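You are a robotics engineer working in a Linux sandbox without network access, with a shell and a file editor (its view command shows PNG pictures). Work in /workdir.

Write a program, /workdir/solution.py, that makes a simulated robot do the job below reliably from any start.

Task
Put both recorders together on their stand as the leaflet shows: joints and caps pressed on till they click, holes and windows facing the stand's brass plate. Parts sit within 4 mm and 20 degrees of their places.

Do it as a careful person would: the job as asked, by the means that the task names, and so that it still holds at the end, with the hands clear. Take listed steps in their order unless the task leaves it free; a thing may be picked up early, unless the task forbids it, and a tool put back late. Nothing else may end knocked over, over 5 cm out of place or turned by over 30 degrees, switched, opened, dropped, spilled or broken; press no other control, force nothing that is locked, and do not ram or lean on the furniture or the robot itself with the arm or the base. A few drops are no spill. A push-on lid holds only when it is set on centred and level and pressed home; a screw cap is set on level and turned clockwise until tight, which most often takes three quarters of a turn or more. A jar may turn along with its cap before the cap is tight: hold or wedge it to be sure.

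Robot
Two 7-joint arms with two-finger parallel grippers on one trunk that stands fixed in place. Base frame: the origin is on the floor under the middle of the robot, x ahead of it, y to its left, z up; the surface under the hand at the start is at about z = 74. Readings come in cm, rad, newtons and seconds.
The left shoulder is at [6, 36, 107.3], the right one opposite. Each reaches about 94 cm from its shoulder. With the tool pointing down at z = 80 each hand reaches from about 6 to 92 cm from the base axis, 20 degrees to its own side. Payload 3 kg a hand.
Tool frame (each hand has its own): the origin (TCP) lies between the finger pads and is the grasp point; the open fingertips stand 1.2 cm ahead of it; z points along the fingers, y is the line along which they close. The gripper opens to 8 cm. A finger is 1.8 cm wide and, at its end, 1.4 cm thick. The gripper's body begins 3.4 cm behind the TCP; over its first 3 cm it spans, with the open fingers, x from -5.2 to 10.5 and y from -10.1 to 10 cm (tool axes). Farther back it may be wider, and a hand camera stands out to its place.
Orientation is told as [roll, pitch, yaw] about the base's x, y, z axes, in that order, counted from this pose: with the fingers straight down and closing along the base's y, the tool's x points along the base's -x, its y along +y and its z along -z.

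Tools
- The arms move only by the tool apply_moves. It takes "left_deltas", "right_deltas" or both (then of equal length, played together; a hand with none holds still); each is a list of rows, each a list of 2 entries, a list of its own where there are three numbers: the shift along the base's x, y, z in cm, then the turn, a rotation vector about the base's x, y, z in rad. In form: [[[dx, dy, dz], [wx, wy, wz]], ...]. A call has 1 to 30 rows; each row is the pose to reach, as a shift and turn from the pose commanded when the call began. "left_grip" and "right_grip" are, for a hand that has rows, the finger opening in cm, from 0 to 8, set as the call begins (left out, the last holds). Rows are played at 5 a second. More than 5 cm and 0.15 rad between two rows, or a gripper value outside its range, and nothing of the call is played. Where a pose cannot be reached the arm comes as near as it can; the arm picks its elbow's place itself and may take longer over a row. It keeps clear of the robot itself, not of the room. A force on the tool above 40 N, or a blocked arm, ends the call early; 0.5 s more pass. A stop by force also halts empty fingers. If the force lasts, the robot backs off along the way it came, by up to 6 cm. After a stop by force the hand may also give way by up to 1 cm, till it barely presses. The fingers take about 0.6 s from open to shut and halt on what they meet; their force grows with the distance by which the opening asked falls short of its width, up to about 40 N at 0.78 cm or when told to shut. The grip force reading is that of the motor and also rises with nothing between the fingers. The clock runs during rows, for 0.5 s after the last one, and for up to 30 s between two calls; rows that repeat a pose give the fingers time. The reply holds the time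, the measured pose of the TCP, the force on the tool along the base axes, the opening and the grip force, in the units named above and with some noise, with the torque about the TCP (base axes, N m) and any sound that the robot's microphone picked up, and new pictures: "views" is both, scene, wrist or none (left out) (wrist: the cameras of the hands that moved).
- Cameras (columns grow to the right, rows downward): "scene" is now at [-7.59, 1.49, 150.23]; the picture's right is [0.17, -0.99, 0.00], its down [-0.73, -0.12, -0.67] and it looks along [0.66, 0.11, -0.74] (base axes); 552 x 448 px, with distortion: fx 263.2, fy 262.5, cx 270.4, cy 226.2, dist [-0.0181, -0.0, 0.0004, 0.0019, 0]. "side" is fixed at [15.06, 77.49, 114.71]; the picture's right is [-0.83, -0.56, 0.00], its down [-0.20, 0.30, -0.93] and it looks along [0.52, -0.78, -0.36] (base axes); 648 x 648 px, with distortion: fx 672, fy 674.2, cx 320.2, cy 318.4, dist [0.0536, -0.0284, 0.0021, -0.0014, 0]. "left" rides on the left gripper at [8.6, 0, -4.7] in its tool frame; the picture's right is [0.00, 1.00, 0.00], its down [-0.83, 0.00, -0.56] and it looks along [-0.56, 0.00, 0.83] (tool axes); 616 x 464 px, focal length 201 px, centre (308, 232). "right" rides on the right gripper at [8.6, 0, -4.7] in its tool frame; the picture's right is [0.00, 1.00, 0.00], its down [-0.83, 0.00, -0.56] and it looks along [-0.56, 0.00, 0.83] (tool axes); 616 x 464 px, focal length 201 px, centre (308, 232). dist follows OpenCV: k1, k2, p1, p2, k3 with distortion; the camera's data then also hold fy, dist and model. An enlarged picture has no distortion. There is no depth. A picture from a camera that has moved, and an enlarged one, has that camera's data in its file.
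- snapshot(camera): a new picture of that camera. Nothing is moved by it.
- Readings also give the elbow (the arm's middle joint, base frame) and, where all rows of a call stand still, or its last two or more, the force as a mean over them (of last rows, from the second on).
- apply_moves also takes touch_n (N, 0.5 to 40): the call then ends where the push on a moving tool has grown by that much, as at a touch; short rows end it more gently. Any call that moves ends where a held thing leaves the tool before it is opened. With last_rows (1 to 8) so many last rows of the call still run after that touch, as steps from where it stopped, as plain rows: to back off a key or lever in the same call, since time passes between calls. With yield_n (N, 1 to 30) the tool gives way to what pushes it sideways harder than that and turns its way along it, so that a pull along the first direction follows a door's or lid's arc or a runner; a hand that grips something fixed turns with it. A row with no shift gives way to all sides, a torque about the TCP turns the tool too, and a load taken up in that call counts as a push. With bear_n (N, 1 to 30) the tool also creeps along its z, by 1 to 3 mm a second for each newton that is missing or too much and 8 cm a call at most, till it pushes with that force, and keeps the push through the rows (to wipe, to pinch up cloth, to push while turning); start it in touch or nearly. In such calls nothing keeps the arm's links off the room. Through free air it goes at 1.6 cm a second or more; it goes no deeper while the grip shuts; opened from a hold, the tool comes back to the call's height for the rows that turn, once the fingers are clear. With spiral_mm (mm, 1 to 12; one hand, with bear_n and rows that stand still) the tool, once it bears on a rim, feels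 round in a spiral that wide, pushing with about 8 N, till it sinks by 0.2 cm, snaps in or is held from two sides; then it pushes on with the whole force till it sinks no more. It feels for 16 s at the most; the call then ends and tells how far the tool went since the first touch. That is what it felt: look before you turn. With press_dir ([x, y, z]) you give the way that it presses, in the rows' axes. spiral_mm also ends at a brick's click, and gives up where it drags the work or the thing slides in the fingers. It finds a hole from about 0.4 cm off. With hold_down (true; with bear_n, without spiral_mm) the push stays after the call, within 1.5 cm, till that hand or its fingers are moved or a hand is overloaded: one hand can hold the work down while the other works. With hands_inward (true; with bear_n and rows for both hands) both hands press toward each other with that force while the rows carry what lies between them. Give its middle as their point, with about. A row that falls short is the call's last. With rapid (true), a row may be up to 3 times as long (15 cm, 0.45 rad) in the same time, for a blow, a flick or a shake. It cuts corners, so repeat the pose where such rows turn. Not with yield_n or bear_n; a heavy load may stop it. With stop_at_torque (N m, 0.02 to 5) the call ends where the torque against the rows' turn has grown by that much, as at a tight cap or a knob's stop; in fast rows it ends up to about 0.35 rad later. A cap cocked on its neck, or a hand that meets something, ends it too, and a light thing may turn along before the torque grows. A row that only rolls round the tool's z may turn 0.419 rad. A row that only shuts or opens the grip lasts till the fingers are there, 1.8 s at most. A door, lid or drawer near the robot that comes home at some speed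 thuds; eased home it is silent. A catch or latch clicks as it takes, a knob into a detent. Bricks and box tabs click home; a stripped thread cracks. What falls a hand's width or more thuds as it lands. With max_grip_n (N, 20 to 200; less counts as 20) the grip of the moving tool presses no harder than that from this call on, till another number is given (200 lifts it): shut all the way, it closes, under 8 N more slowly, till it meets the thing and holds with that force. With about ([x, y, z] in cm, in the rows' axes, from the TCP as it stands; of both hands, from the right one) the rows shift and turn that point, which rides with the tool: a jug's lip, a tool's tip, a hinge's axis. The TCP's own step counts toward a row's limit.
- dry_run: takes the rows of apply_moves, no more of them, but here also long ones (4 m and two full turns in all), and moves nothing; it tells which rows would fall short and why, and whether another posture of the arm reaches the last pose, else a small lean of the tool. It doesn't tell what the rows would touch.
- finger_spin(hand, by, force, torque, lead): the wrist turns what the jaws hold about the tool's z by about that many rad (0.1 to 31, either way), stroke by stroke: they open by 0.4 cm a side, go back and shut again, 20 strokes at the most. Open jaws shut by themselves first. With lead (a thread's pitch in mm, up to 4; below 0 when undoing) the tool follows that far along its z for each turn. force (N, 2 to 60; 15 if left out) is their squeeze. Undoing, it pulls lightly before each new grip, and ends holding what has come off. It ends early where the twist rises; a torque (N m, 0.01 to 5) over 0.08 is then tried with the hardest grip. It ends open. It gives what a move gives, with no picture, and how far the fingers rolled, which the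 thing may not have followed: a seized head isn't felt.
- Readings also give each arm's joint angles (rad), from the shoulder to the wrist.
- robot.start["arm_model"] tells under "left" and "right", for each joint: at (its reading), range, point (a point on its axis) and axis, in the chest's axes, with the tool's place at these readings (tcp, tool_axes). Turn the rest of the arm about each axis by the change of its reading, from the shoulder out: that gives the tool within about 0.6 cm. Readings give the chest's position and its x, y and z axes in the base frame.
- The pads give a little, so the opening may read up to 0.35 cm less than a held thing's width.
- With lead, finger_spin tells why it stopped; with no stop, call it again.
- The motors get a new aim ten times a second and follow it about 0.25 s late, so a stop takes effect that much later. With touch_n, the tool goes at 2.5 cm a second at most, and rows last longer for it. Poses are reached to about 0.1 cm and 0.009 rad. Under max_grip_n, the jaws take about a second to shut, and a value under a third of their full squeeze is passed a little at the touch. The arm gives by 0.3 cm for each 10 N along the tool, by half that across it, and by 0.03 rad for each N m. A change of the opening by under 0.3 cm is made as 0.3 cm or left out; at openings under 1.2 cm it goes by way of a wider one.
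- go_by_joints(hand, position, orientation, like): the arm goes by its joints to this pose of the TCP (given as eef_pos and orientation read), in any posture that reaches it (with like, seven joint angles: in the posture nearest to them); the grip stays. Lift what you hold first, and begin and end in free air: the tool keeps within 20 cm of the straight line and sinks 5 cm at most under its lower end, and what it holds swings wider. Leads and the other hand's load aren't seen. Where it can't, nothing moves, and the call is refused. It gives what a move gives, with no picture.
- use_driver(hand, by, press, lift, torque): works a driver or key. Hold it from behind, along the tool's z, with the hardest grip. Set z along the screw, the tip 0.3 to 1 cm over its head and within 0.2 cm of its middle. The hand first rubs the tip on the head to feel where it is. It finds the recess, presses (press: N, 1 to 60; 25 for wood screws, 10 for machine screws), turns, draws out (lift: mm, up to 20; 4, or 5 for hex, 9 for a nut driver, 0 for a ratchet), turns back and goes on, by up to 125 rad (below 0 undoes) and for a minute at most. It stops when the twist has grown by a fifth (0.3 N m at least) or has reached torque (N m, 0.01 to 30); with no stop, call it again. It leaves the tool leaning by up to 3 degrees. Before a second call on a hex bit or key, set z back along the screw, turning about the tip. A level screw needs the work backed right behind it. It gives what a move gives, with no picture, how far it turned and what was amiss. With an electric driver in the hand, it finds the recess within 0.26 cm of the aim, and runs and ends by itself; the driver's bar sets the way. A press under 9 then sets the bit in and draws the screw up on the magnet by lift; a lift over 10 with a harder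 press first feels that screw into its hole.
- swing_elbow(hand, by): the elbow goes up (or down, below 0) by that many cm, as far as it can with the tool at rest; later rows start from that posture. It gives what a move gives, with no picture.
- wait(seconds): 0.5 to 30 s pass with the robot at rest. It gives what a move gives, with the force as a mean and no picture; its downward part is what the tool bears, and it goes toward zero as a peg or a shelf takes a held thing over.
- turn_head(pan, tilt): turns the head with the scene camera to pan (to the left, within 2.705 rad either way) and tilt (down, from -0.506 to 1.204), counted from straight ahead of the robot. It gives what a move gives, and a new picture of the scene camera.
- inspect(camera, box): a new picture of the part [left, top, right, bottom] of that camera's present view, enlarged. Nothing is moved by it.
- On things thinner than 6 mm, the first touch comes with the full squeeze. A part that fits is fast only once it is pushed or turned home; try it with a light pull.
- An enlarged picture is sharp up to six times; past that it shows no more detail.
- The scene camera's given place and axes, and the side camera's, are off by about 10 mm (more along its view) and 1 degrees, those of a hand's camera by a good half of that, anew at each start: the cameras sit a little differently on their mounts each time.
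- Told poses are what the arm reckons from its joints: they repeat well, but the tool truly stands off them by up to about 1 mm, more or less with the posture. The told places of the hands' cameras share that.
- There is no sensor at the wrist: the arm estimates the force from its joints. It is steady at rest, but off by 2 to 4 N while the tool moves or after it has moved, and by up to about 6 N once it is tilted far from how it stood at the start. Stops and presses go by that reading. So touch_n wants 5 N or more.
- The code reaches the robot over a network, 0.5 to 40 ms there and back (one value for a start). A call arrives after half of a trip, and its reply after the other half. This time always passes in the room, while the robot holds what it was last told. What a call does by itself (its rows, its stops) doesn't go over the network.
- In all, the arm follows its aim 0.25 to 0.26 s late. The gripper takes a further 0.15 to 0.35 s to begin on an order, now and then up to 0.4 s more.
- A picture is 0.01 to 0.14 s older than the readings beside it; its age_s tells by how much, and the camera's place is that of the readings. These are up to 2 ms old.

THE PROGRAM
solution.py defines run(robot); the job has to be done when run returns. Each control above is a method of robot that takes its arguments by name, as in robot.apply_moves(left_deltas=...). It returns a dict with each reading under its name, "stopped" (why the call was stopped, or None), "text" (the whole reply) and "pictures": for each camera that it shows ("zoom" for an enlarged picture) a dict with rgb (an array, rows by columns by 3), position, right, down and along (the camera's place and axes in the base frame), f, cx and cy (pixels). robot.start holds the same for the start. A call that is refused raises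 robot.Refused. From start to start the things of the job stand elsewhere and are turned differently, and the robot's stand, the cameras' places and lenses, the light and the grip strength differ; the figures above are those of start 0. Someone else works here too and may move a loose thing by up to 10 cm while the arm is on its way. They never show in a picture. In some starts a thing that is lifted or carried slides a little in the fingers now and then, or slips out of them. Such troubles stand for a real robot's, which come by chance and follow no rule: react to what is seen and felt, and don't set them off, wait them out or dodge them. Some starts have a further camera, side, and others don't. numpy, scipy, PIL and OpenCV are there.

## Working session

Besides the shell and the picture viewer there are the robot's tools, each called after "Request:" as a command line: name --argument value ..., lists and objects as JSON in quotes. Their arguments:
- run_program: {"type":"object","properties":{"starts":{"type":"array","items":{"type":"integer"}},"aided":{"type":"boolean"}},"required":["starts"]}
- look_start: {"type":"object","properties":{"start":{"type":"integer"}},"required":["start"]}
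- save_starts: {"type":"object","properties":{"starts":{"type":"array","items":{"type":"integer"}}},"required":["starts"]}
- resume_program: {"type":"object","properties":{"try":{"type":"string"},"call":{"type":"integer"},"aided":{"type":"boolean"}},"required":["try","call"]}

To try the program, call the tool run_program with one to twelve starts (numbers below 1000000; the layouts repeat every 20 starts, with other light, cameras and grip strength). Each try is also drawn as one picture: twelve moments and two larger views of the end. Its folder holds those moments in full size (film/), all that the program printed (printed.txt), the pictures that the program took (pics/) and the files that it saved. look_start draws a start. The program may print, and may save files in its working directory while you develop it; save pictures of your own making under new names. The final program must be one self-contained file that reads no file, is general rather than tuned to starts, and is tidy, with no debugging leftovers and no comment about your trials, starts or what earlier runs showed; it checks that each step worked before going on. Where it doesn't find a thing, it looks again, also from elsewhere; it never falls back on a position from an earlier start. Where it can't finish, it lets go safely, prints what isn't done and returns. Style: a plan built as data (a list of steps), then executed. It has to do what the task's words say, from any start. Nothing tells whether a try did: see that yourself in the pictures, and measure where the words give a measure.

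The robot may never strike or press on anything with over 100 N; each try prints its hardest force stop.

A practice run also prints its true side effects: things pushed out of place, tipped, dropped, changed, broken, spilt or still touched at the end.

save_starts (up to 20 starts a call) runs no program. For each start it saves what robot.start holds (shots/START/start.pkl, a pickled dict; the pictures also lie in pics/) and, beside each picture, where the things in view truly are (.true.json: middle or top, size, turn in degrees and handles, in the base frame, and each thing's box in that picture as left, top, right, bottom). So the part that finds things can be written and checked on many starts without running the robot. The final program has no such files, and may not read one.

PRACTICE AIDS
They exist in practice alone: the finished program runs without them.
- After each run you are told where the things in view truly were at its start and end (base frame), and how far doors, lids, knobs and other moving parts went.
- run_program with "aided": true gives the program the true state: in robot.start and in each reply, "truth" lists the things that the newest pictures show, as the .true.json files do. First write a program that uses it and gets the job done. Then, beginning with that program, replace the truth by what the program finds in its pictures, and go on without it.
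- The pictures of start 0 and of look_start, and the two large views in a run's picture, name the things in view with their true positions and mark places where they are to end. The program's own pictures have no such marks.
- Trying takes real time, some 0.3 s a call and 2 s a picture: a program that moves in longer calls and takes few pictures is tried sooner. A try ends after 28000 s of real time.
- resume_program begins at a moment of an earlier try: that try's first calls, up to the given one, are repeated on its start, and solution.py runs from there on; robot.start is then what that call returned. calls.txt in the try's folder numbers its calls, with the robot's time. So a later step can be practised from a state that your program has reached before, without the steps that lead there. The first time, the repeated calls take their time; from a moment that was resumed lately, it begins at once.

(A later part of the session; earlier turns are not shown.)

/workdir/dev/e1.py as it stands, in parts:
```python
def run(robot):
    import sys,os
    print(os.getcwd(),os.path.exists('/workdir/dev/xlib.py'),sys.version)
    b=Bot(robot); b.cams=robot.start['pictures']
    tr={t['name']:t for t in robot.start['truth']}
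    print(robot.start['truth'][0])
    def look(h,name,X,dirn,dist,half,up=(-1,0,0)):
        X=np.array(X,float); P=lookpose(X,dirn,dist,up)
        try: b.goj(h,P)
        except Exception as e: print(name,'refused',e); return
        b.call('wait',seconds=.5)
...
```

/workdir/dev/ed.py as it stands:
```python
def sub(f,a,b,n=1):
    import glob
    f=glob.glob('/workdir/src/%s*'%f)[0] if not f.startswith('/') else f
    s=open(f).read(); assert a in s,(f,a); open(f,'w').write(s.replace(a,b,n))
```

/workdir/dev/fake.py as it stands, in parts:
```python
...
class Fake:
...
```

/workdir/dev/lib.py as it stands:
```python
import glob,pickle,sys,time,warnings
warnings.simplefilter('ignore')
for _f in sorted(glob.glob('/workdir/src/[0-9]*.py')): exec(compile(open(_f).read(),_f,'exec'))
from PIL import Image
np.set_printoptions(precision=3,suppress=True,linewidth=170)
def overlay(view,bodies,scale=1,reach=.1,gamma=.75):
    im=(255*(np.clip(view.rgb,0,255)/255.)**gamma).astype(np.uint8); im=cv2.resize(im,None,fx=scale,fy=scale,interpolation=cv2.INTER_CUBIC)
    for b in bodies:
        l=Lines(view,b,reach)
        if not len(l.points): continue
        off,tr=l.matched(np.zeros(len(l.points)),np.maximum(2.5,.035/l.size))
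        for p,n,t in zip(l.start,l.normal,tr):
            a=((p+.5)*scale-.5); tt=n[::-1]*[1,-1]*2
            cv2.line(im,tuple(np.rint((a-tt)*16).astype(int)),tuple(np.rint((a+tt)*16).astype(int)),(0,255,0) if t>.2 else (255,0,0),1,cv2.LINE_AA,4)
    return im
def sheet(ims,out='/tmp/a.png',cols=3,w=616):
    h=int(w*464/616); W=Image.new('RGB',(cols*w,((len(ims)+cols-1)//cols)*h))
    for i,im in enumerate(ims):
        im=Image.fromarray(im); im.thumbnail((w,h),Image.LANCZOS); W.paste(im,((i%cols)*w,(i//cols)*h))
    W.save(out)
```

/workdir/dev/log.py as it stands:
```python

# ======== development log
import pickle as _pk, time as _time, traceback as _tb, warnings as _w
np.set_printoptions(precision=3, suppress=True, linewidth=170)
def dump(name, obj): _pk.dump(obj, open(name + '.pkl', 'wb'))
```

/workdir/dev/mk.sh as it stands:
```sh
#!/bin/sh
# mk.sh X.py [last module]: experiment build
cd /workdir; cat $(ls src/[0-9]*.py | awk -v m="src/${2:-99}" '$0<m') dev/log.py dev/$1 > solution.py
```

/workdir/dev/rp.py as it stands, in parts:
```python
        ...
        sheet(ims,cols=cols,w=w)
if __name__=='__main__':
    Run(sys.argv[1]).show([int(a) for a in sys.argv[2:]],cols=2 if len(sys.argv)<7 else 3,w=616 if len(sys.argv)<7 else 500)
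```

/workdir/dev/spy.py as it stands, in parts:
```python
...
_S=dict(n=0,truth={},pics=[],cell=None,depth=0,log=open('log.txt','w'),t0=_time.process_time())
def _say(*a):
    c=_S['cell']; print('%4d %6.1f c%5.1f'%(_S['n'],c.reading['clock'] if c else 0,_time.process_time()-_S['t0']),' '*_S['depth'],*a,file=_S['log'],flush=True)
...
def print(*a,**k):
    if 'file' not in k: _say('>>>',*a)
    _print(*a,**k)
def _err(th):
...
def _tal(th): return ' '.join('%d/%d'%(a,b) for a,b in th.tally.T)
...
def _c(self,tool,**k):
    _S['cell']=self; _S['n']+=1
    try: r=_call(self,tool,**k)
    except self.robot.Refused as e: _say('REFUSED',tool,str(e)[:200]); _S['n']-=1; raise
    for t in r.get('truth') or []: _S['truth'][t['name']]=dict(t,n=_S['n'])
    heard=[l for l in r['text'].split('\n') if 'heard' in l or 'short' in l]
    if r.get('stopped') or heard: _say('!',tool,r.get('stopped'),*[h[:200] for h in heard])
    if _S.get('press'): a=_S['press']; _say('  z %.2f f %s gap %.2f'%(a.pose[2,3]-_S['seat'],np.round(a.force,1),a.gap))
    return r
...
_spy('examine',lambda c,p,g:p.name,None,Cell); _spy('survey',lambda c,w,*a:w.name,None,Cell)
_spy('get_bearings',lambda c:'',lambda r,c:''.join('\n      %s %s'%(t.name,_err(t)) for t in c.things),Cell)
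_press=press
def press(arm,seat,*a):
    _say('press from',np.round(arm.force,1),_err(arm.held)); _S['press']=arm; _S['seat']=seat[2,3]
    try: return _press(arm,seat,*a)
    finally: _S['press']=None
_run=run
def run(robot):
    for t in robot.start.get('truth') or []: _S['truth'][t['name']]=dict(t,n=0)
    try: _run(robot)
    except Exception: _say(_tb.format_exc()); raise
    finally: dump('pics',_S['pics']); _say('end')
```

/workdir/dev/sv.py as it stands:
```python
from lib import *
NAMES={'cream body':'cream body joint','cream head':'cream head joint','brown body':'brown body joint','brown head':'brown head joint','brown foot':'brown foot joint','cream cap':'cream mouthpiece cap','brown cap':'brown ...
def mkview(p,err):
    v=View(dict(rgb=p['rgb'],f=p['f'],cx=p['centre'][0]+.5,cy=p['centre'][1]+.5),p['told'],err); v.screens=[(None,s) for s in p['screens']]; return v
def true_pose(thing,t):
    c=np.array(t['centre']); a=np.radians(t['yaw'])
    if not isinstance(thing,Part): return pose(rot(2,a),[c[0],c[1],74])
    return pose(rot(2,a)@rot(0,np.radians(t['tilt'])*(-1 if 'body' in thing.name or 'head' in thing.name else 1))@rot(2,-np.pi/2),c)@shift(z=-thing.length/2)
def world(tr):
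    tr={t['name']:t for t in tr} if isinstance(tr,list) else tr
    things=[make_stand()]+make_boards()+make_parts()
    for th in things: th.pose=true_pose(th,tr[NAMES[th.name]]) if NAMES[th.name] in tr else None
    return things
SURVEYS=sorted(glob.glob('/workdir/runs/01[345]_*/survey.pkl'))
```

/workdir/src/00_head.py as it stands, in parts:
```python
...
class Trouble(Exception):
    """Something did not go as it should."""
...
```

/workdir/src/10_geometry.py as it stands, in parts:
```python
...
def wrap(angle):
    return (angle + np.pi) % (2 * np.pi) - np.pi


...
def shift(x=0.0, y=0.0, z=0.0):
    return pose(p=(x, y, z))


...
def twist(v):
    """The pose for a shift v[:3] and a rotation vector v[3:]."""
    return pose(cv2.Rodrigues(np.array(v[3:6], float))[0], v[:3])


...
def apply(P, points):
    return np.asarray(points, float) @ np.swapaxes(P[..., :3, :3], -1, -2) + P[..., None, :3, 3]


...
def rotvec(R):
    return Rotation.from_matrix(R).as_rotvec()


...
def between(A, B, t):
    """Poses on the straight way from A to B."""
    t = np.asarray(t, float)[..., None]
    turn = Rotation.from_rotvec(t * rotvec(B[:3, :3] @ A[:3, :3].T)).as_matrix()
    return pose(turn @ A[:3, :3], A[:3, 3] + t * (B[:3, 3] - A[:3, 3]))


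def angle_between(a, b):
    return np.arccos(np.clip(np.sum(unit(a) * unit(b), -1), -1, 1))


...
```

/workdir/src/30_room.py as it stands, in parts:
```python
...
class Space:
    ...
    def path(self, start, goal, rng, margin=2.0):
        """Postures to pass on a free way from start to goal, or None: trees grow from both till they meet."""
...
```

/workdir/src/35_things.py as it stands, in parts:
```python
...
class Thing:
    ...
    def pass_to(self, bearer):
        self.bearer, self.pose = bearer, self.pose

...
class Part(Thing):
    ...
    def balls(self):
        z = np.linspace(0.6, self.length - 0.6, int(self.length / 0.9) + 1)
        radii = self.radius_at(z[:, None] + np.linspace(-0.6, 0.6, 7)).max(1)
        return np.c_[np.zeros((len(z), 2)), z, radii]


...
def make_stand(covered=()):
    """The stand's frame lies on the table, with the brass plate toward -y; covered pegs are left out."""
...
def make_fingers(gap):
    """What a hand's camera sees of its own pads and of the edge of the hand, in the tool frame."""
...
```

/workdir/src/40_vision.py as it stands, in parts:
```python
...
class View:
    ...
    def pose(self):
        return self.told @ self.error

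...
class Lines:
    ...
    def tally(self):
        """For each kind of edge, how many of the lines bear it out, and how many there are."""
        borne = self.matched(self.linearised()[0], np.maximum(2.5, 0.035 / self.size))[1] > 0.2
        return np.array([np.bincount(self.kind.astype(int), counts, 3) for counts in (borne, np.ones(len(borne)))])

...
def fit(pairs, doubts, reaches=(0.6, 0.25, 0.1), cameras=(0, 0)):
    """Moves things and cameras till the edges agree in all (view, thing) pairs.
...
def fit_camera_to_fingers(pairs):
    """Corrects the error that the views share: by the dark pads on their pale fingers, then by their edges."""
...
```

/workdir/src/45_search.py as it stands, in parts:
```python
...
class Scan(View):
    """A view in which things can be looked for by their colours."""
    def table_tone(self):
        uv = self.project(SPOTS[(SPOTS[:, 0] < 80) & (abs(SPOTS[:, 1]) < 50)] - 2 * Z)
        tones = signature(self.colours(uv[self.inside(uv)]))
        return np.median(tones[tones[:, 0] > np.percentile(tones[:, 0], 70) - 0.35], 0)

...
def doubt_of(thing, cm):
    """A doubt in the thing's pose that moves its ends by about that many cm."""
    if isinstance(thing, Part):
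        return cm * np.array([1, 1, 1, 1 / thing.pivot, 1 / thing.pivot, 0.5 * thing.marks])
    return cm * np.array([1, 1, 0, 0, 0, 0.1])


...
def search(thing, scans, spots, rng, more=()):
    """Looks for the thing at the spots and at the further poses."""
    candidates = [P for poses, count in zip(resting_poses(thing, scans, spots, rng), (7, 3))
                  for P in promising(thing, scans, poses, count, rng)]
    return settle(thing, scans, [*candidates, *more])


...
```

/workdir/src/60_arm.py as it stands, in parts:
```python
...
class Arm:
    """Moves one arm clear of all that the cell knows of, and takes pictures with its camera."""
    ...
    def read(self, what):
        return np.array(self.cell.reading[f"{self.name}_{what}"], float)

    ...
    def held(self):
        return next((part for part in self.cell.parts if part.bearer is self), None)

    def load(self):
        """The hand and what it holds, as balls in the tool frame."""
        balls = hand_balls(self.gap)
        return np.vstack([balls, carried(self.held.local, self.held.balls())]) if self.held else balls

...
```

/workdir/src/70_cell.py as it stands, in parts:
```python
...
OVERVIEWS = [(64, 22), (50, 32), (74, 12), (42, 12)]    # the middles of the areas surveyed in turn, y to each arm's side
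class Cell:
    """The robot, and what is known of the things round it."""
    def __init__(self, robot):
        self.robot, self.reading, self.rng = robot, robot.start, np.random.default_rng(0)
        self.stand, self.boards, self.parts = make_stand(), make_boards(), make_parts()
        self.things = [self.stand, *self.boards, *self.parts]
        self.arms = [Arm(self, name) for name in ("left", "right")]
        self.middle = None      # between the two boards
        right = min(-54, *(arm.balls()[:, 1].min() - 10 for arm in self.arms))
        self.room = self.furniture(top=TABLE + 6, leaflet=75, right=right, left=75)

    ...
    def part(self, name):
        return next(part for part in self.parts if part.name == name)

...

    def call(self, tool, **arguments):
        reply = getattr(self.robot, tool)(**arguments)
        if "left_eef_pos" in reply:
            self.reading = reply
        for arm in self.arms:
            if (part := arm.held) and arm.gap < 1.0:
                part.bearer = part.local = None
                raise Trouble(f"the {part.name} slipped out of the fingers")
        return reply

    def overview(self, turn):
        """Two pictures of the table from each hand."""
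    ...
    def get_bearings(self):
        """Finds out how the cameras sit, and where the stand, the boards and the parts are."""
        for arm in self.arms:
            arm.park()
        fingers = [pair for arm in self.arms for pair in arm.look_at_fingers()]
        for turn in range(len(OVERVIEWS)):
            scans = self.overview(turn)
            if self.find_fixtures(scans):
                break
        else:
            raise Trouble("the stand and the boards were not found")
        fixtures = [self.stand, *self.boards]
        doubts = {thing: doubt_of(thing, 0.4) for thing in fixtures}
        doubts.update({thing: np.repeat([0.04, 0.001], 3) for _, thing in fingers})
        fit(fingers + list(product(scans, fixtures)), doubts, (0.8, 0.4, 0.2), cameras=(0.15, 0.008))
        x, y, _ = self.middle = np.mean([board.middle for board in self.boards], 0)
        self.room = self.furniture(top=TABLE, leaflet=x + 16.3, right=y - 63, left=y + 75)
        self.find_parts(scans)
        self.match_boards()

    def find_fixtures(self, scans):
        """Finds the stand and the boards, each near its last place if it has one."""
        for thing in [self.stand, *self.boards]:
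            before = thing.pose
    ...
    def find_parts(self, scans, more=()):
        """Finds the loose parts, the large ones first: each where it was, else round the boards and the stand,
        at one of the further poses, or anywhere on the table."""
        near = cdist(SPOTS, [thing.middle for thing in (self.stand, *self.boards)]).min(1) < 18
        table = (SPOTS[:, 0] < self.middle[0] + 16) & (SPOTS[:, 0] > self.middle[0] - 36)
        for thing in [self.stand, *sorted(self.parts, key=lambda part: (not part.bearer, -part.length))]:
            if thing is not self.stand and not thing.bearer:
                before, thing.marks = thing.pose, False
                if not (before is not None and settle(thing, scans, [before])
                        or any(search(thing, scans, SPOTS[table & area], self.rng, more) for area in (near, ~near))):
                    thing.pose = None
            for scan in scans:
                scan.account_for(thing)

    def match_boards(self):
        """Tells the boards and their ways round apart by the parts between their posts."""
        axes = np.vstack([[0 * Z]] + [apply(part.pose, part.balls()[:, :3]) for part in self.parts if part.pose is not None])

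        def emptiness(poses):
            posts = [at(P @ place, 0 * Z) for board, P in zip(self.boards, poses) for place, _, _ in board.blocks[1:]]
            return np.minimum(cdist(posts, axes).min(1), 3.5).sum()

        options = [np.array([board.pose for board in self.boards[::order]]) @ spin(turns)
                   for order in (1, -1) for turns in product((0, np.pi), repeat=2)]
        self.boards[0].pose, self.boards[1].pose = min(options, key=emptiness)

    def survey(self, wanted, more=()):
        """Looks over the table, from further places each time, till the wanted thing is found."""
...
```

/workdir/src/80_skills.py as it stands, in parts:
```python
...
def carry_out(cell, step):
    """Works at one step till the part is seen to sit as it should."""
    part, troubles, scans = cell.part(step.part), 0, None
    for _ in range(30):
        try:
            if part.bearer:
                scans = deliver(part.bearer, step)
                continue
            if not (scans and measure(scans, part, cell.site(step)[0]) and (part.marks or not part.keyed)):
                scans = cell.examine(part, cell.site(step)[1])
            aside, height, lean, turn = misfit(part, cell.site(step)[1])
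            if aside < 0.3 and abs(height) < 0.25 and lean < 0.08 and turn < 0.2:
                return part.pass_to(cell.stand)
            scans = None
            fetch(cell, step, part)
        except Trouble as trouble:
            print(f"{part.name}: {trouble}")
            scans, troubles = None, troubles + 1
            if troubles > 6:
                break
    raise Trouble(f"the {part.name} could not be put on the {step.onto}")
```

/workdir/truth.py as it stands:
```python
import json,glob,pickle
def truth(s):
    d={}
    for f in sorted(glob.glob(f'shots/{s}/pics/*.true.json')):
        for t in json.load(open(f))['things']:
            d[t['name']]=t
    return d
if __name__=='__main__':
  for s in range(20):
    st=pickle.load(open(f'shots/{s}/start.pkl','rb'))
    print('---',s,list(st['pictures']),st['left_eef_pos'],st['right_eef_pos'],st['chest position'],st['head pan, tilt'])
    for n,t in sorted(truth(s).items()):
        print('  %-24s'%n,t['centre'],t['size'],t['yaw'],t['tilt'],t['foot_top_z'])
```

```bash
cd /workdir/dev; cat > /tmp/e.py <<'E'
import sys; sys.path.insert(0,'/workdir/dev')
from ed import sub
sub('70','''for area in (near, ~near))):
                    thing.pose = None''','''for area in (near, ~near))):
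                    thing.pose = before''')
sub('70','''    def call(self, tool''','''    def note_done(self, step):
        """From now on the step's part moves with the stand, and hides the peg that it is on."""
        self.part(step.part).pass_to(self.stand)
        self.covered.append(step.onto)
        self.stand.shape = make_stand(self.covered).shape

    def call(self, tool''')
sub('70','''        self.middle = None      # between the two boards
''','''        self.middle = None      # between the two boards
        self.covered = []       # the pegs and parts that have a part on them
''')
sub('80','return part.pass_to(cell.stand)','return cell.note_done(step)')
E
python /tmp/e.py; cat > g1.py <<'E'
"""get_bearings on saved surveys"""
from fake import Fake,truth
import fake, lib
from sv import *
exec(compile(open('/workdir/src/40_vision.py').read(),'v','exec'),lib.__dict__)
def mk(p,err,white=None):
    v=lib.Scan(dict(rgb=p['rgb'],f=p['f'],cx=p['centre'][0]+.5,cy=p['centre'][1]+.5),p['told'],err,white); v.screens=[(None,s) for s in p['screens']]; return v
def err(th,tr):
    t=tr[NAMES[th.name]]
    if th.pose is None: return th.name+' None'
    d=th.middle-t['centre']
    if not isinstance(th,Part):
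        a=np.degrees(wrap(np.arctan2(th.pose[1,0],th.pose[0,0])-np.radians(t['yaw']))); return '' if norm(d[:2])<.4 and abs(a)<2 else '%s %s %.0f'%(th.name,d[:2].round(1),a)
    T=true_pose(th,t); a=np.degrees(angle_between(T[:3,2],th.pose[:3,2]))
    return '' if norm(d)<.45 and a<12 else '%s %s %.0f (tilt %d)'%(th.name,d.round(1),a,t['tilt'])
out={}
for f in SURVEYS[int(sys.argv[1])::2]:
    n=int(f.split('start')[1].split('/')[0]); d=pickle.load(open(f,'rb')); c=Cell(Fake(n%20)); c.robot.cell=c; t0=time.time()
    def laf(a):
        pairs=[]
        for p,P,g in d['fingers'][a.name]:
            fg=make_fingers(g); fg.pose=P; pairs.append((mk(p,a.error),fg))
        assert lib.fit_camera_to_fingers(pairs); return pairs
    def ov(c,turn):
        if turn: raise Trouble('second overview')
        S=[]
        for a in c.arms:
            s=[mk(p,a.error) for h,p in d['views'] if h==a.name]; w=np.mean([v.table_tone() for v in s],0)
            for v in s: v.white=w
            S+=s
        return S
    Arm.look_at_fingers=laf; Cell.overview=ov; Arm.park=lambda a:None
    try: c.get_bearings()
    except Trouble as e: print(e)
    tr=truth(n%20); print(n,'t%.0f'%(time.time()-t0),[e for e in (err(t,tr) for t in c.things) if e],flush=True); out[n%20]={t.name:t.pose for t in c.things}
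pickle.dump(out,open('/workdir/dev/seen%s.pkl'%sys.argv[1],'wb'))
E
(python g1.py 0 > /tmp/o1 2>&1 & python g1.py 1 > /tmp/o2 2>&1; wait); cat /tmp/o1 /tmp/o2
```

```text
1 t11 ['cream cap [ 0. -0. -0.] 176 (tilt 91)']
23 t12 ['cream cap [-0.1 -0.2  0. ] 180 (tilt 90)']
25 t10 ['cream cap [ 0.  -0.2  0.1] 167 (tilt 90)']
27 t12 ['brown cap [-0.1 -0.   0.1] 175 (tilt 90)']
29 t11 []
31 t9 ['brown foot [ 0. -0.  0.] 172 (tilt 92)', 'brown cap [-0.1 -0.1  0.1] 177 (tilt 90)']
34 t14 ['cream cap [0.  0.1 0.1] 167 (tilt 90)', 'brown foot [-0.  0. -0.] 172 (tilt 92)', 'brown cap [ 0.  -0.1  0.1] 161 (tilt 108)']
35 t12 []
37 t12 ['cream cap [-0.1  0.1  0.3] 167 (tilt 91)', 'brown foot [-0.1  0.1 -0. ] 176 (tilt 92)', 'brown cap [ 0.1  0.1 -0.2] 178 (tilt 90)']
39 t11 ['brown cap [-0.1 -0.1 -0.1] 177 (tilt 90)']
2 t11 ['brown cap [-0.2 -0.1 -0. ] 178 (tilt 90)']
24 t11 ['brown foot [-0.1  0.1 -0. ] 49 (tilt 57)']
26 t11 ['descant board [ 0.4 -0.4] -1', 'cream cap [ 0.2  0.  -0. ] 175 (tilt 91)', 'brown foot [-0.3 -0.6 -0.7] 175 (tilt 92)', 'brown body [ 0.3 -0.3 -0.4] 1 (tilt 90)', 'brown head [ 0.2 -0.4 -0.3] 4 (tilt 90)', 'brown cap [ 0.   0.1 -0.1] 178 (tilt 90)']
28 t14 ['brown cap [-0.3 -0.1  0. ] 177 (tilt 90)']
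30 t13 ['cream cap [ 0.1 -0.1  0.3] 86 (tilt 109)', 'brown foot [0.  0.1 0. ] 172 (tilt 92)', 'brown cap [ 0.9 -0.5 -0.6] 103 (tilt 90)']
33 t14 []
20 t14 ['cream cap [-0.1 -0.  -0.1] 179 (tilt 91)']
36 t12 ['descant board [ 0.1 -0. ] 180']
38 t13 []
```

```bash
cd /workdir/dev; python - <<'E'
from ed import sub
sub('/workdir/dev/sv.py',"*(-1 if 'body' in thing.name or 'head' in thing.name else 1)","*-1")
E
cat > g2.py <<'E'
from sv import *
sys.path.insert(0,'/workdir'); import os; os.chdir('/workdir'); from truth import truth
S={**pickle.load(open('dev/seen0.pkl','rb')),**pickle.load(open('dev/seen1.pkl','rb'))}
for n in sorted(S):
    th=world(truth(n)); o=[]
    for t in th[3:]:
        a=np.degrees(angle_between(t.pose[:3,2],S[n][t.name][:3,2]))
        if a>12: o.append('%s %.0f'%(t.name,a))
    B=th[2].pose; print(n,o,[ (inv(B)@t.pose)[:2,3].round(1).tolist() for t in th if t.name in('brown body','brown head')],[ (inv(th[1].pose)@t.pose)[:2,3].round(1).tolist() for t in th if t.name in('cream body','cream head')])
ims=[]
for f in ('015_start36','014_start26'):
    d=pickle.load(open(f'runs/{f}/survey.pkl','rb')); ims+=[p['rgb'] for h,p in d['views'][:2]]
sheet(ims,cols=2)
E
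python g2.py
```

```text
0 ['brown cap 177'] [[-4.5, -9.3], [4.6, -1.4]] [[6.0, -8.6], [-5.0, -0.6]]
1 ['brown cap 145'] [[-4.6, -9.3], [4.4, -1.4]] [[6.0, -8.5], [-5.0, -0.5]]
2 ['cream cap 144'] [[-4.6, -9.3], [4.5, -1.6]] [[5.9, -8.5], [-5.1, -0.5]]
3 ['brown foot 175', 'brown cap 179'] [[-4.5, -9.3], [4.5, -1.5]] [[6.0, -8.5], [-5.0, -0.4]]
4 ['cream cap 179', 'brown foot 94'] [[-4.5, -9.3], [4.5, -1.4]] [[5.9, -8.4], [-5.0, -0.5]]
5 ['cream cap 13', 'brown cap 178'] [[-4.5, -9.2], [4.5, -1.5]] [[6.0, -8.6], [-5.0, -0.5]]
6 [] [[-4.5, -9.3], [4.5, -1.5]] [[5.9, -8.5], [-5.1, -0.6]]
7 ['cream cap 179'] [[-4.5, -9.2], [4.4, -1.5]] [[6.0, -8.5], [-5.0, -0.4]]
8 ['cream cap 136'] [[-4.5, -9.3], [4.5, -1.5]] [[5.9, -8.6], [-5.0, -0.5]]
9 ['cream cap 177', 'brown cap 174'] [[-4.5, -9.4], [4.4, -1.5]] [[6.1, -8.5], [-5.0, -0.5]]
10 ['cream cap 107', 'brown cap 77'] [[-4.6, -9.2], [4.4, -1.5]] [[5.9, -8.5], [-5.0, -0.5]]
11 ['cream cap 180'] [[-4.6, -9.2], [4.5, -1.5]] [[5.9, -8.4], [-5.1, -0.5]]
13 ['cream cap 178', 'brown cap 180'] [[-4.6, -9.3], [4.4, -1.5]] [[6.0, -8.5], [-5.0, -0.5]]
14 ['cream cap 13', 'brown cap 49'] [[-4.5, -9.4], [4.5, -1.5]] [[6.0, -8.5], [-5.1, -0.6]]
15 ['cream cap 177', 'brown cap 173'] [[-4.5, -9.3], [4.5, -1.5]] [[5.9, -8.5], [-5.1, -0.5]]
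16 ['cream cap 179', 'brown cap 180'] [[-4.5, -9.2], [4.5, -1.5]] [[6.0, -8.5], [-5.0, -0.5]]
17 ['cream cap 15'] [[-4.5, -9.4], [4.5, -1.5]] [[6.0, -8.5], [-5.1, -0.5]]
18 ['cream cap 137', 'brown cap 154'] [[-4.5, -9.4], [4.4, -1.5]] [[6.0, -8.5], [-5.1, -0.5]]
19 ['cream cap 179'] [[-4.6, -9.4], [4.4, -1.6]] [[5.9, -8.5], [-5.1, -0.4]]
```

View /tmp/a.png

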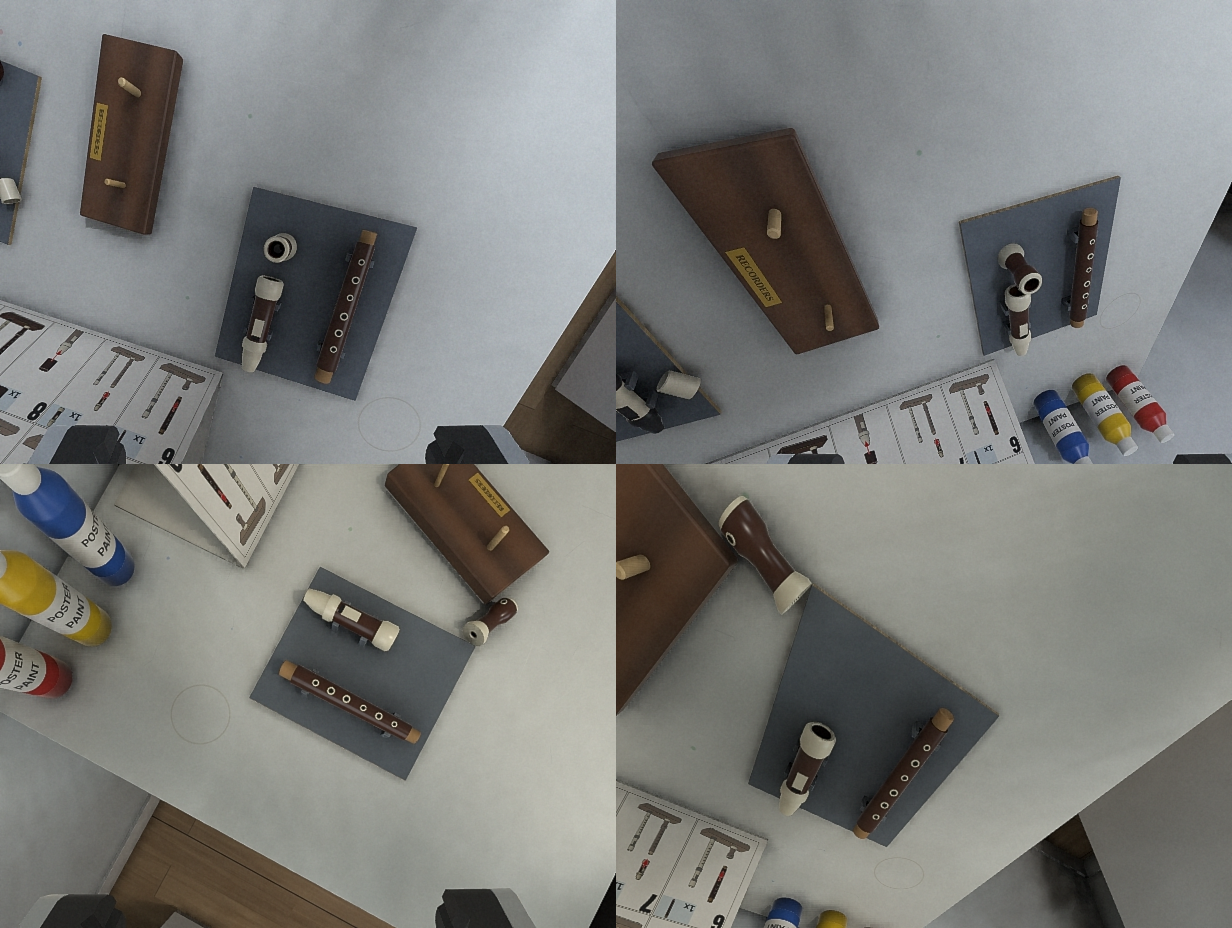

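```bash
cd /workdir/dev; python - <<'E'
from ed import sub
sub('70','''        axes = np.vstack([[0 * Z]] + [apply(part.pose, part.balls()[:, :3]) for part in self.parts if part.pose is not None])
''','''        cradled = [part for part in self.parts if part.pose is not None and part.length > 8]
        axes = np.vstack([[0 * Z]] + [apply(part.pose, part.balls()[:, :3]) for part in cradled])
''')
sub('70','apart by the parts between their posts','apart by the long parts between their posts')
s=open('g1.py').read()
s=s.replace("for f in SURVEYS[int(sys.argv[1])::2]:","E0=pickle.load(open('/workdir/dev/errs.pkl','rb'))\ndef ed(a): return '%s %s'%(a.error[:3,3].round(2),np.degrees(rotvec(a.error[:3,:3])).round(2))\nfor f in [f for f in SURVEYS if f.split('start')[1].split('/')[0] in sys.argv[1:]]:")
s=s.replace("assert lib.fit_camera_to_fingers(pairs);","assert lib.fit_camera_to_fingers(pairs); print(a.name,'fingers',ed(a),[round(f.support,2) for _,f in pairs]);")
s=s.replace("pickle.dump(out","    for a in c.arms: print(a.name,'after',ed(a))\n    for t in c.things: print(t.name,(t.middle-tr[NAMES[t.name]]['centre']).round(2),t.tally.ravel())\n#")
open('g3.py','w').write(s)
E
python g3.py 26; grep -E "^(left|right)" ../runs/014_start26/printed.txt
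```

```text
left fingers [ 0.7  -0.14  1.37] [1.12 0.11 0.91] [np.float64(0.96), np.float64(0.94)]
right fingers [ 0.14 -0.64  0.44] [ 0.11  0.39 -0.46] [np.float64(0.96), np.float64(0.96)]
26 t7 ['descant board [ 0.4 -0.4] -1', 'brown foot [-0.3 -0.6 -0.7] 6 (tilt 92)', 'brown body [ 0.3 -0.3 -0.4] 1 (tilt 90)', 'brown head [ 0.2 -0.4 -0.3] 4 (tilt 90)']
left after [ 0.8  -0.23  1.39] [ 0.74 -0.18  1.  ]
right after [ 0.17 -0.67  0.46] [ 0.08  0.31 -0.13]
stand [ 0.16  0.06 -0.3 ] [146. 316.   0. 153. 419.   0.]
sopranino board [ 0.07 -0.05 -1.2 ] [  0. 135.   0.   0. 140.   0.]
descant board [ 0.38 -0.42 -1.3 ] [  0. 148.   0.   0. 196.   0.]
cream body [-0.05 -0.11 -0.01] [241.  89.   0. 242.  92.   0.]
cream head [ 0.16 -0.04  0.05] [133. 120.   0. 136. 126.   0.]
cream cap [ 0.16  0.01 -0.04] [38. 45.  0. 40. 45.  0.]
brown foot [-0.27 -0.61 -0.69] [ 82. 101.   0. 110. 142.   0.]
brown body [ 0.3  -0.29 -0.38] [241.  79.   0. 244.  94.   0.]
brown head [ 0.23 -0.42 -0.25] [184. 129.   0. 242. 170.   0.]
brown cap [ 0.01  0.07 -0.06] [48. 46.  0. 52. 48.  0.]
left [-0.29   1.233 -0.673] [0.006 0.002 0.019] [0.1875, 0.1875]
right [ 0.551  1.057 -1.   ] [-0.004 -0.012  0.   ] [0.34375, 0.3125]
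```

```bash
cd /workdir/dev; cat > g4.py <<'E'
"""joint calibration convergence"""
from sv import *
import lib
sys.path.insert(0,'/workdir'); import os; os.chdir('/workdir'); from truth import truth
E0=pickle.load(open('/workdir/dev/errs.pkl','rb'))
def mk(p,err):
    v=Scan(dict(rgb=p['rgb'],f=p['f'],cx=p['centre'][0]+.5,cy=p['centre'][1]+.5),p['told'],err,None); v.screens=[(None,s) for s in p['screens']]; return v
def ed(e): return '%s %s'%(e[:3,3].round(2),np.degrees(rotvec(e[:3,:3])).round(2))
def go(f,sched,verbose=False,kick=0):
    n=int(f.split('start')[1].split('/')[0]); d=pickle.load(open(f,'rb')); err={h:np.eye(4) for h in('left','right')}; fingers=[]; rng=np.random.default_rng(n)
    for h in err:
        pairs=[]
        for p,P,g in d['fingers'][h]:
            fg=make_fingers(g); fg.pose=P; pairs.append((mk(p,err[h]),fg))
        fit_camera_to_fingers(pairs); fingers+=pairs
        if kick: err[h][:]=err[h]@shift(0,3,9)@twist(np.r_[0,0,0,rng.normal(0,kick,3)])@shift(0,-3,-9)
    e1={h:e.copy() for h,e in err.items()}
    scans=[mk(p,err[h]) for h,p in d['views']]; fx=world(truth(n%20))[:3]; T=[t.pose for t in fx]
    for t in fx: fit([(s,t) for s in scans],{t:doubt_of(t,.5)},(.8,.5,.25))
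    doubts={t:doubt_of(t,.4) for t in fx}; doubts.update({t:np.repeat([.04,.001],3) for _,t in fingers})
    sched(fingers+list(product(scans,fx)),doubts)
    print(n,'sup',np.round([t.support for t in fx],2),'pos',[float(norm((t.pose-P)[:2,3]).round(2)) for t,P in zip(fx,T)],'turned',[float(np.degrees(norm(rotvec((inv(e1[h])@err[h])[:3,:3]))).round(2)) for h in err],ed(err['left']) if verbose else '')
if __name__=='__main__':
    f=[f for f in SURVEYS if 'start26' in f][0]; print(ed(E0[f,'left']))
    for r in ((.8,.4,.2),(.8,.8,.8,.4,.2),(1.6,1.2,.8,.4,.2),(2.4,1.6,.8,.4,.2)):
        go(f,lambda p,d:fit(p,d,r,cameras=(.15,.008)),True)
    go(f,lambda p,d:fit(p,d,(1.6,1.2,.8,.4,.2),cameras=(.3,.015)),True)
E
python g4.py
```

```text
[ 0.66 -0.27  1.5 ] [0.21 0.39 0.71]
26 sup [0.8  0.95 0.75] pos [0.17, 0.08, 0.56] turned [0.48, 0.34] [ 0.8  -0.24  1.39] [ 0.75 -0.19  1.01]
26 sup [0.91 0.95 0.93] pos [0.12, 0.05, 0.21] turned [1.01, 0.23] [ 0.74 -0.31  1.48] [0.11 0.02 0.82]
26 sup [0.96 0.96 0.94] pos [0.13, 0.22, 0.06] turned [1.0, 0.24] [ 0.71 -0.32  1.52] [0.15 0.31 0.74]
26 sup [0.91 0.96 0.94] pos [0.08, 0.01, 0.13] turned [1.02, 0.25] [ 0.76 -0.33  1.5 ] [0.1  0.1  0.82]
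26 sup [0.97 0.95 0.94] pos [0.12, 0.21, 0.06] turned [1.01, 0.24] [ 0.7  -0.31  1.51] [0.15 0.33 0.71]
```

```bash
cd /workdir/dev; cat > g5.py <<'E'
from g4 import *
for f in SURVEYS[int(sys.argv[1])::2]:
    go(f,lambda p,d:fit(p,d,(1.6,1.2,.8,.8,.4,.2),cameras=(.2,.012)),kick=.012)
E
(python g5.py 0 > /tmp/o1 2>&1 & python g5.py 1 > /tmp/o2 2>&1; wait); cat /tmp/o1 /tmp/o2
```

```text
1 sup [0.98 0.91 0.89] pos [0.03, 0.1, 0.03] turned [0.57, 1.01] 
23 sup [0.98 0.95 0.95] pos [0.01, 0.13, 0.01] turned [0.26, 1.85] 
25 sup [0.96 0.95 0.87] pos [0.18, 0.1, 0.32] turned [0.8, 1.81] 
27 sup [0.99 0.98 0.92] pos [0.13, 0.06, 0.17] turned [0.92, 1.16] 
29 sup [0.97 0.99 0.94] pos [0.17, 0.36, 0.07] turned [0.87, 0.87] 
31 sup [0.96 0.94 0.93] pos [0.08, 0.05, 0.07] turned [0.63, 0.68] 
34 sup [0.98 0.96 0.94] pos [0.05, 0.17, 0.04] turned [1.84, 0.61] 
35 sup [0.67 0.91 0.74] pos [0.86, 0.47, 0.1] turned [1.98, 0.59] 
37 sup [0.96 0.95 0.92] pos [0.07, 0.1, 0.19] turned [1.0, 0.64] 
39 sup [1.   0.94 0.95] pos [0.13, 0.1, 0.09] turned [0.17, 1.17] 
2 sup [0.73 0.67 0.88] pos [0.07, 0.97, 0.09] turned [0.67, 1.69] 
24 sup [0.99 0.95 0.93] pos [0.12, 0.13, 0.03] turned [1.18, 0.58] 
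26 sup [0.88 0.95 0.76] pos [0.31, 0.36, 0.57] turned [0.9, 1.1] 
28 sup [0.99 0.88 0.9 ] pos [0.17, 0.22, 0.22] turned [0.46, 1.09] 
30 sup [0.95 0.93 0.88] pos [0.02, 0.09, 0.08] turned [1.15, 1.77] 
33 sup [0.97 0.96 0.94] pos [0.05, 0.09, 0.02] turned [0.56, 1.12] 
20 sup [1.   0.92 0.92] pos [0.03, 0.07, 0.07] turned [1.12, 0.42] 
36 sup [0.99 0.91 0.94] pos [0.03, 0.15, 0.11] turned [0.69, 0.65] 
38 sup [0.84 0.91 0.84] pos [0.42, 0.09, 0.09] turned [0.71, 0.71] 
```

```bash
cd /workdir/dev; cat > g5.py <<'E'
from g4 import *
def pervw(p,d):
    fx=[t for t in d if t.name!='fingers']; pp=[(v,t) for v,t in p if t.name!='fingers']; scans=list({id(v):v for v,t in pp}.values()); own=[s.error for s in scans]
    for s in scans: s.error=s.error.copy()
    fit(pp,{t:d[t] for t in fx},(1.6,.8,.4),cameras=(.05,.015))
    for s,e in zip(scans,own):
        if not hasattr(s,'x'): s.x=s.error
    for k in (0,2):
        a,b=scans[k].x,scans[k+1].x; m=between(a,b,.5); r=(inv(own[k])@m)[:3,:3]
        own[k][:]=own[k]@shift(0,3,9)@pose(r)@shift(0,-3,-9)
    for s,e in zip(scans,own): s.error=e
    fit(p,d,(1.2,.8,.4,.2),cameras=(.2,.012))
def rep(p,d):
    for k in range(3): fit(p,d,(2.4,1.6,1.2,.8,.4,.2),cameras=(.2,.012))
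for f in SURVEYS:
  if any('start%d/'%k in f for k in (35,2,26,38)):
    go(f,pervw if sys.argv[1]=='0' else rep,kick=.012)
E
(python g5.py 0 > /tmp/o1 2>&1 & python g5.py 1 > /tmp/o2 2>&1; wait); cat /tmp/o1 /tmp/o2
```

```text
2 sup [0.7  0.69 0.9 ] pos [0.12, 0.94, 0.08] turned [0.68, 1.3] 
26 sup [0.97 0.95 0.94] pos [0.12, 0.21, 0.06] turned [2.53, 1.42] 
35 sup [0.68 0.95 0.75] pos [0.8, 0.41, 0.11] turned [2.07, 0.57] 
38 sup [0.99 0.91 0.88] pos [0.03, 0.1, 0.14] turned [0.76, 1.21] 
2 sup [0.99 0.9  0.93] pos [0.02, 0.16, 0.17] turned [0.6, 2.55] 
26 sup [0.89 0.95 0.84] pos [0.31, 0.48, 0.54] turned [1.31, 1.68] 
35 sup [0.69 0.95 0.75] pos [0.86, 0.55, 0.08] turned [2.07, 0.51] 
38 sup [0.99 0.91 0.88] pos [0.05, 0.07, 0.14] turned [0.82, 1.23] 
```

```bash
cd /workdir/dev; cat > g5.py <<'E'
from g4 import *
for f in SURVEYS[int(sys.argv[1])::2]:
    go(f,lambda p,d:fit(p,d,(1.6,1.2,.8,.8,.4,.2),cameras=(.2,.012)),kick=0)
E
(python g5.py 0 > /tmp/o1 2>&1 & python g5.py 1 > /tmp/o2 2>&1; wait); cat /tmp/o1 /tmp/o2
```

```text
1 sup [0.98 0.91 0.89] pos [0.03, 0.11, 0.03] turned [0.37, 0.41] 
23 sup [0.98 0.95 0.94] pos [0.02, 0.13, 0.01] turned [0.29, 0.62] 
25 sup [0.95 0.95 0.87] pos [0.17, 0.1, 0.32] turned [0.37, 0.28] 
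27 sup [0.99 0.98 0.92] pos [0.12, 0.07, 0.16] turned [0.68, 0.4] 
29 sup [0.97 0.99 0.94] pos [0.17, 0.36, 0.07] turned [0.59, 0.7] 
31 sup [0.96 0.94 0.93] pos [0.08, 0.05, 0.07] turned [0.28, 0.48] 
34 sup [0.98 0.96 0.94] pos [0.05, 0.17, 0.05] turned [0.29, 0.24] 
35 sup [0.95 0.96 0.89] pos [0.06, 0.09, 0.11] turned [0.46, 0.48] 
37 sup [0.96 0.95 0.92] pos [0.07, 0.1, 0.19] turned [0.41, 0.31] 
39 sup [1.   0.94 0.94] pos [0.13, 0.1, 0.09] turned [0.18, 0.23] 
2 sup [0.99 0.9  0.93] pos [0.02, 0.16, 0.16] turned [0.34, 0.34] 
24 sup [0.99 0.95 0.93] pos [0.12, 0.13, 0.02] turned [0.35, 0.47] 
26 sup [0.97 0.95 0.94] pos [0.12, 0.21, 0.06] turned [1.01, 0.24] 
28 sup [0.99 0.88 0.9 ] pos [0.17, 0.22, 0.22] turned [0.52, 0.45] 
30 sup [0.95 0.93 0.88] pos [0.02, 0.09, 0.08] turned [0.27, 0.57] 
33 sup [0.97 0.96 0.94] pos [0.06, 0.08, 0.02] turned [0.34, 0.5] 
20 sup [1.   0.92 0.92] pos [0.03, 0.07, 0.07] turned [0.23, 0.13] 
36 sup [0.99 0.91 0.94] pos [0.03, 0.15, 0.11] turned [0.24, 0.27] 
38 sup [0.99 0.91 0.88] pos [0.03, 0.13, 0.1] turned [0.32, 0.54] 
```

```bash
cd /workdir/dev; python - <<'E'
from ed import sub
sub('70','''        for turn in range(len(OVERVIEWS)):
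            scans = self.overview(turn)
            if self.find_fixtures(scans):
                break
        else:
            raise Trouble("the stand and the boards were not found")
        fixtures = [self.stand, *self.boards]
        doubts = {thing: doubt_of(thing, 0.4) for thing in fixtures}
        doubts.update({thing: np.repeat([0.04, 0.001], 3) for _, thing in fingers})
        fit(fingers + list(product(scans, fixtures)), doubts, (0.8, 0.4, 0.2), cameras=(0.15, 0.008))
''','''        fixtures = [self.stand, *self.boards]
        doubts = {thing: doubt_of(thing, 0.4) for thing in fixtures}
        doubts.update({thing: np.repeat([0.04, 0.001], 3) for _, thing in fingers})
        for turn in range(2 * len(OVERVIEWS)):
            scans = self.overview(turn)
            if self.find_fixtures(scans):
                fit(fingers + list(product(scans, fixtures)), doubts, (1.6, 1.2, 0.8, 0.8, 0.4, 0.2), cameras=(0.2, 0.012))
                if min(thing.support for thing in fixtures) > 0.8 - 0.02 * turn:
                    break
        else:
            raise Trouble("the stand and the boards were not found")
''')
f='/workdir/dev/spy.py'
sub(f,"_say('end')","_say('end rss',__import__('resource').getrusage(0).ru_maxrss//1024)")
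sub(f,"'\\n      %s %s'%(t.name,_err(t))","'\\n      %s %s %s'%(t.name,_err(t),_tal(t))")
sub(f,"_say('  z %.2f f %s gap %.2f'%(a.pose[2,3]-_S['seat'],np.round(a.force,1),a.gap))","_S['curve'].append('%.2f:%.0f'%(a.pose[2,3]-_S['seat'],(a.force-_S['f0'])[2])+'S'*bool(r['stopped'])+'!'*('snap' in r['text']))")
sub(f,"    _say('press from',np.round(arm.force,1),_err(arm.held)); _S['press']=arm; _S['seat']=seat[2,3]","    e=_err(arm.held); _S.update(press=arm,seat=seat[2,3],f0=arm.force,curve=[])")
sub(f,"finally: _S['press']=None","finally: _S['press']=None; _say('press',arm.held and arm.held.name,e,'|',*_S['curve'])")
sub(f,"if r.get('stopped') or heard:","if (r.get('stopped') or heard) and not (_S.get('press') and (heard==['heard: snap'] or 'as much as was asked' in str(r['stopped']))):")
sub(f,"r.get('stopped'),*[h[:200]","str(r.get('stopped'))[:110],*[h[:120]")
E
sh mk.sh spy.py
cat > br.py <<'E'
"""brief: the notable lines of run logs"""
import sys,glob,re
for pat in sys.argv[1:]:
  for d in sorted(glob.glob('/workdir/runs/'+pat+'*')):
    try: L=open(d+'/log.txt').read().split('\n')
    except OSError: continue
    print('==',d.split('/')[-1],L[-2][:40])
    for l in L:
        m=re.search(r'err \[([^\]]*)\]',l); e=max(abs(float(x)) for x in m.group(1).split()) if m else 0
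        s=re.search(r'slid ([\d.]+)',l)
        if ('>>>' in l and 'sits on' not in l) or ' ! ' in l or ': False' in l and 'find_marks' not in l or 'REFUSED' in l or (e>.45 and 'age' not in l) or 'hand_over' in l or 'set_down' in l or (s and float(s.group(1))>.2) or ('press' in l and ('S' in l.split('|')[-1] or '!' not in l and not re.search('foot|cream body',l))) or 'Error' in l or 'File' in l or 'None' in l:
            print(re.sub(r'\s+[\d.]+ c\s*[\d.]+\s+',' ',l)[:230])
E
```

```text
(no output)
```

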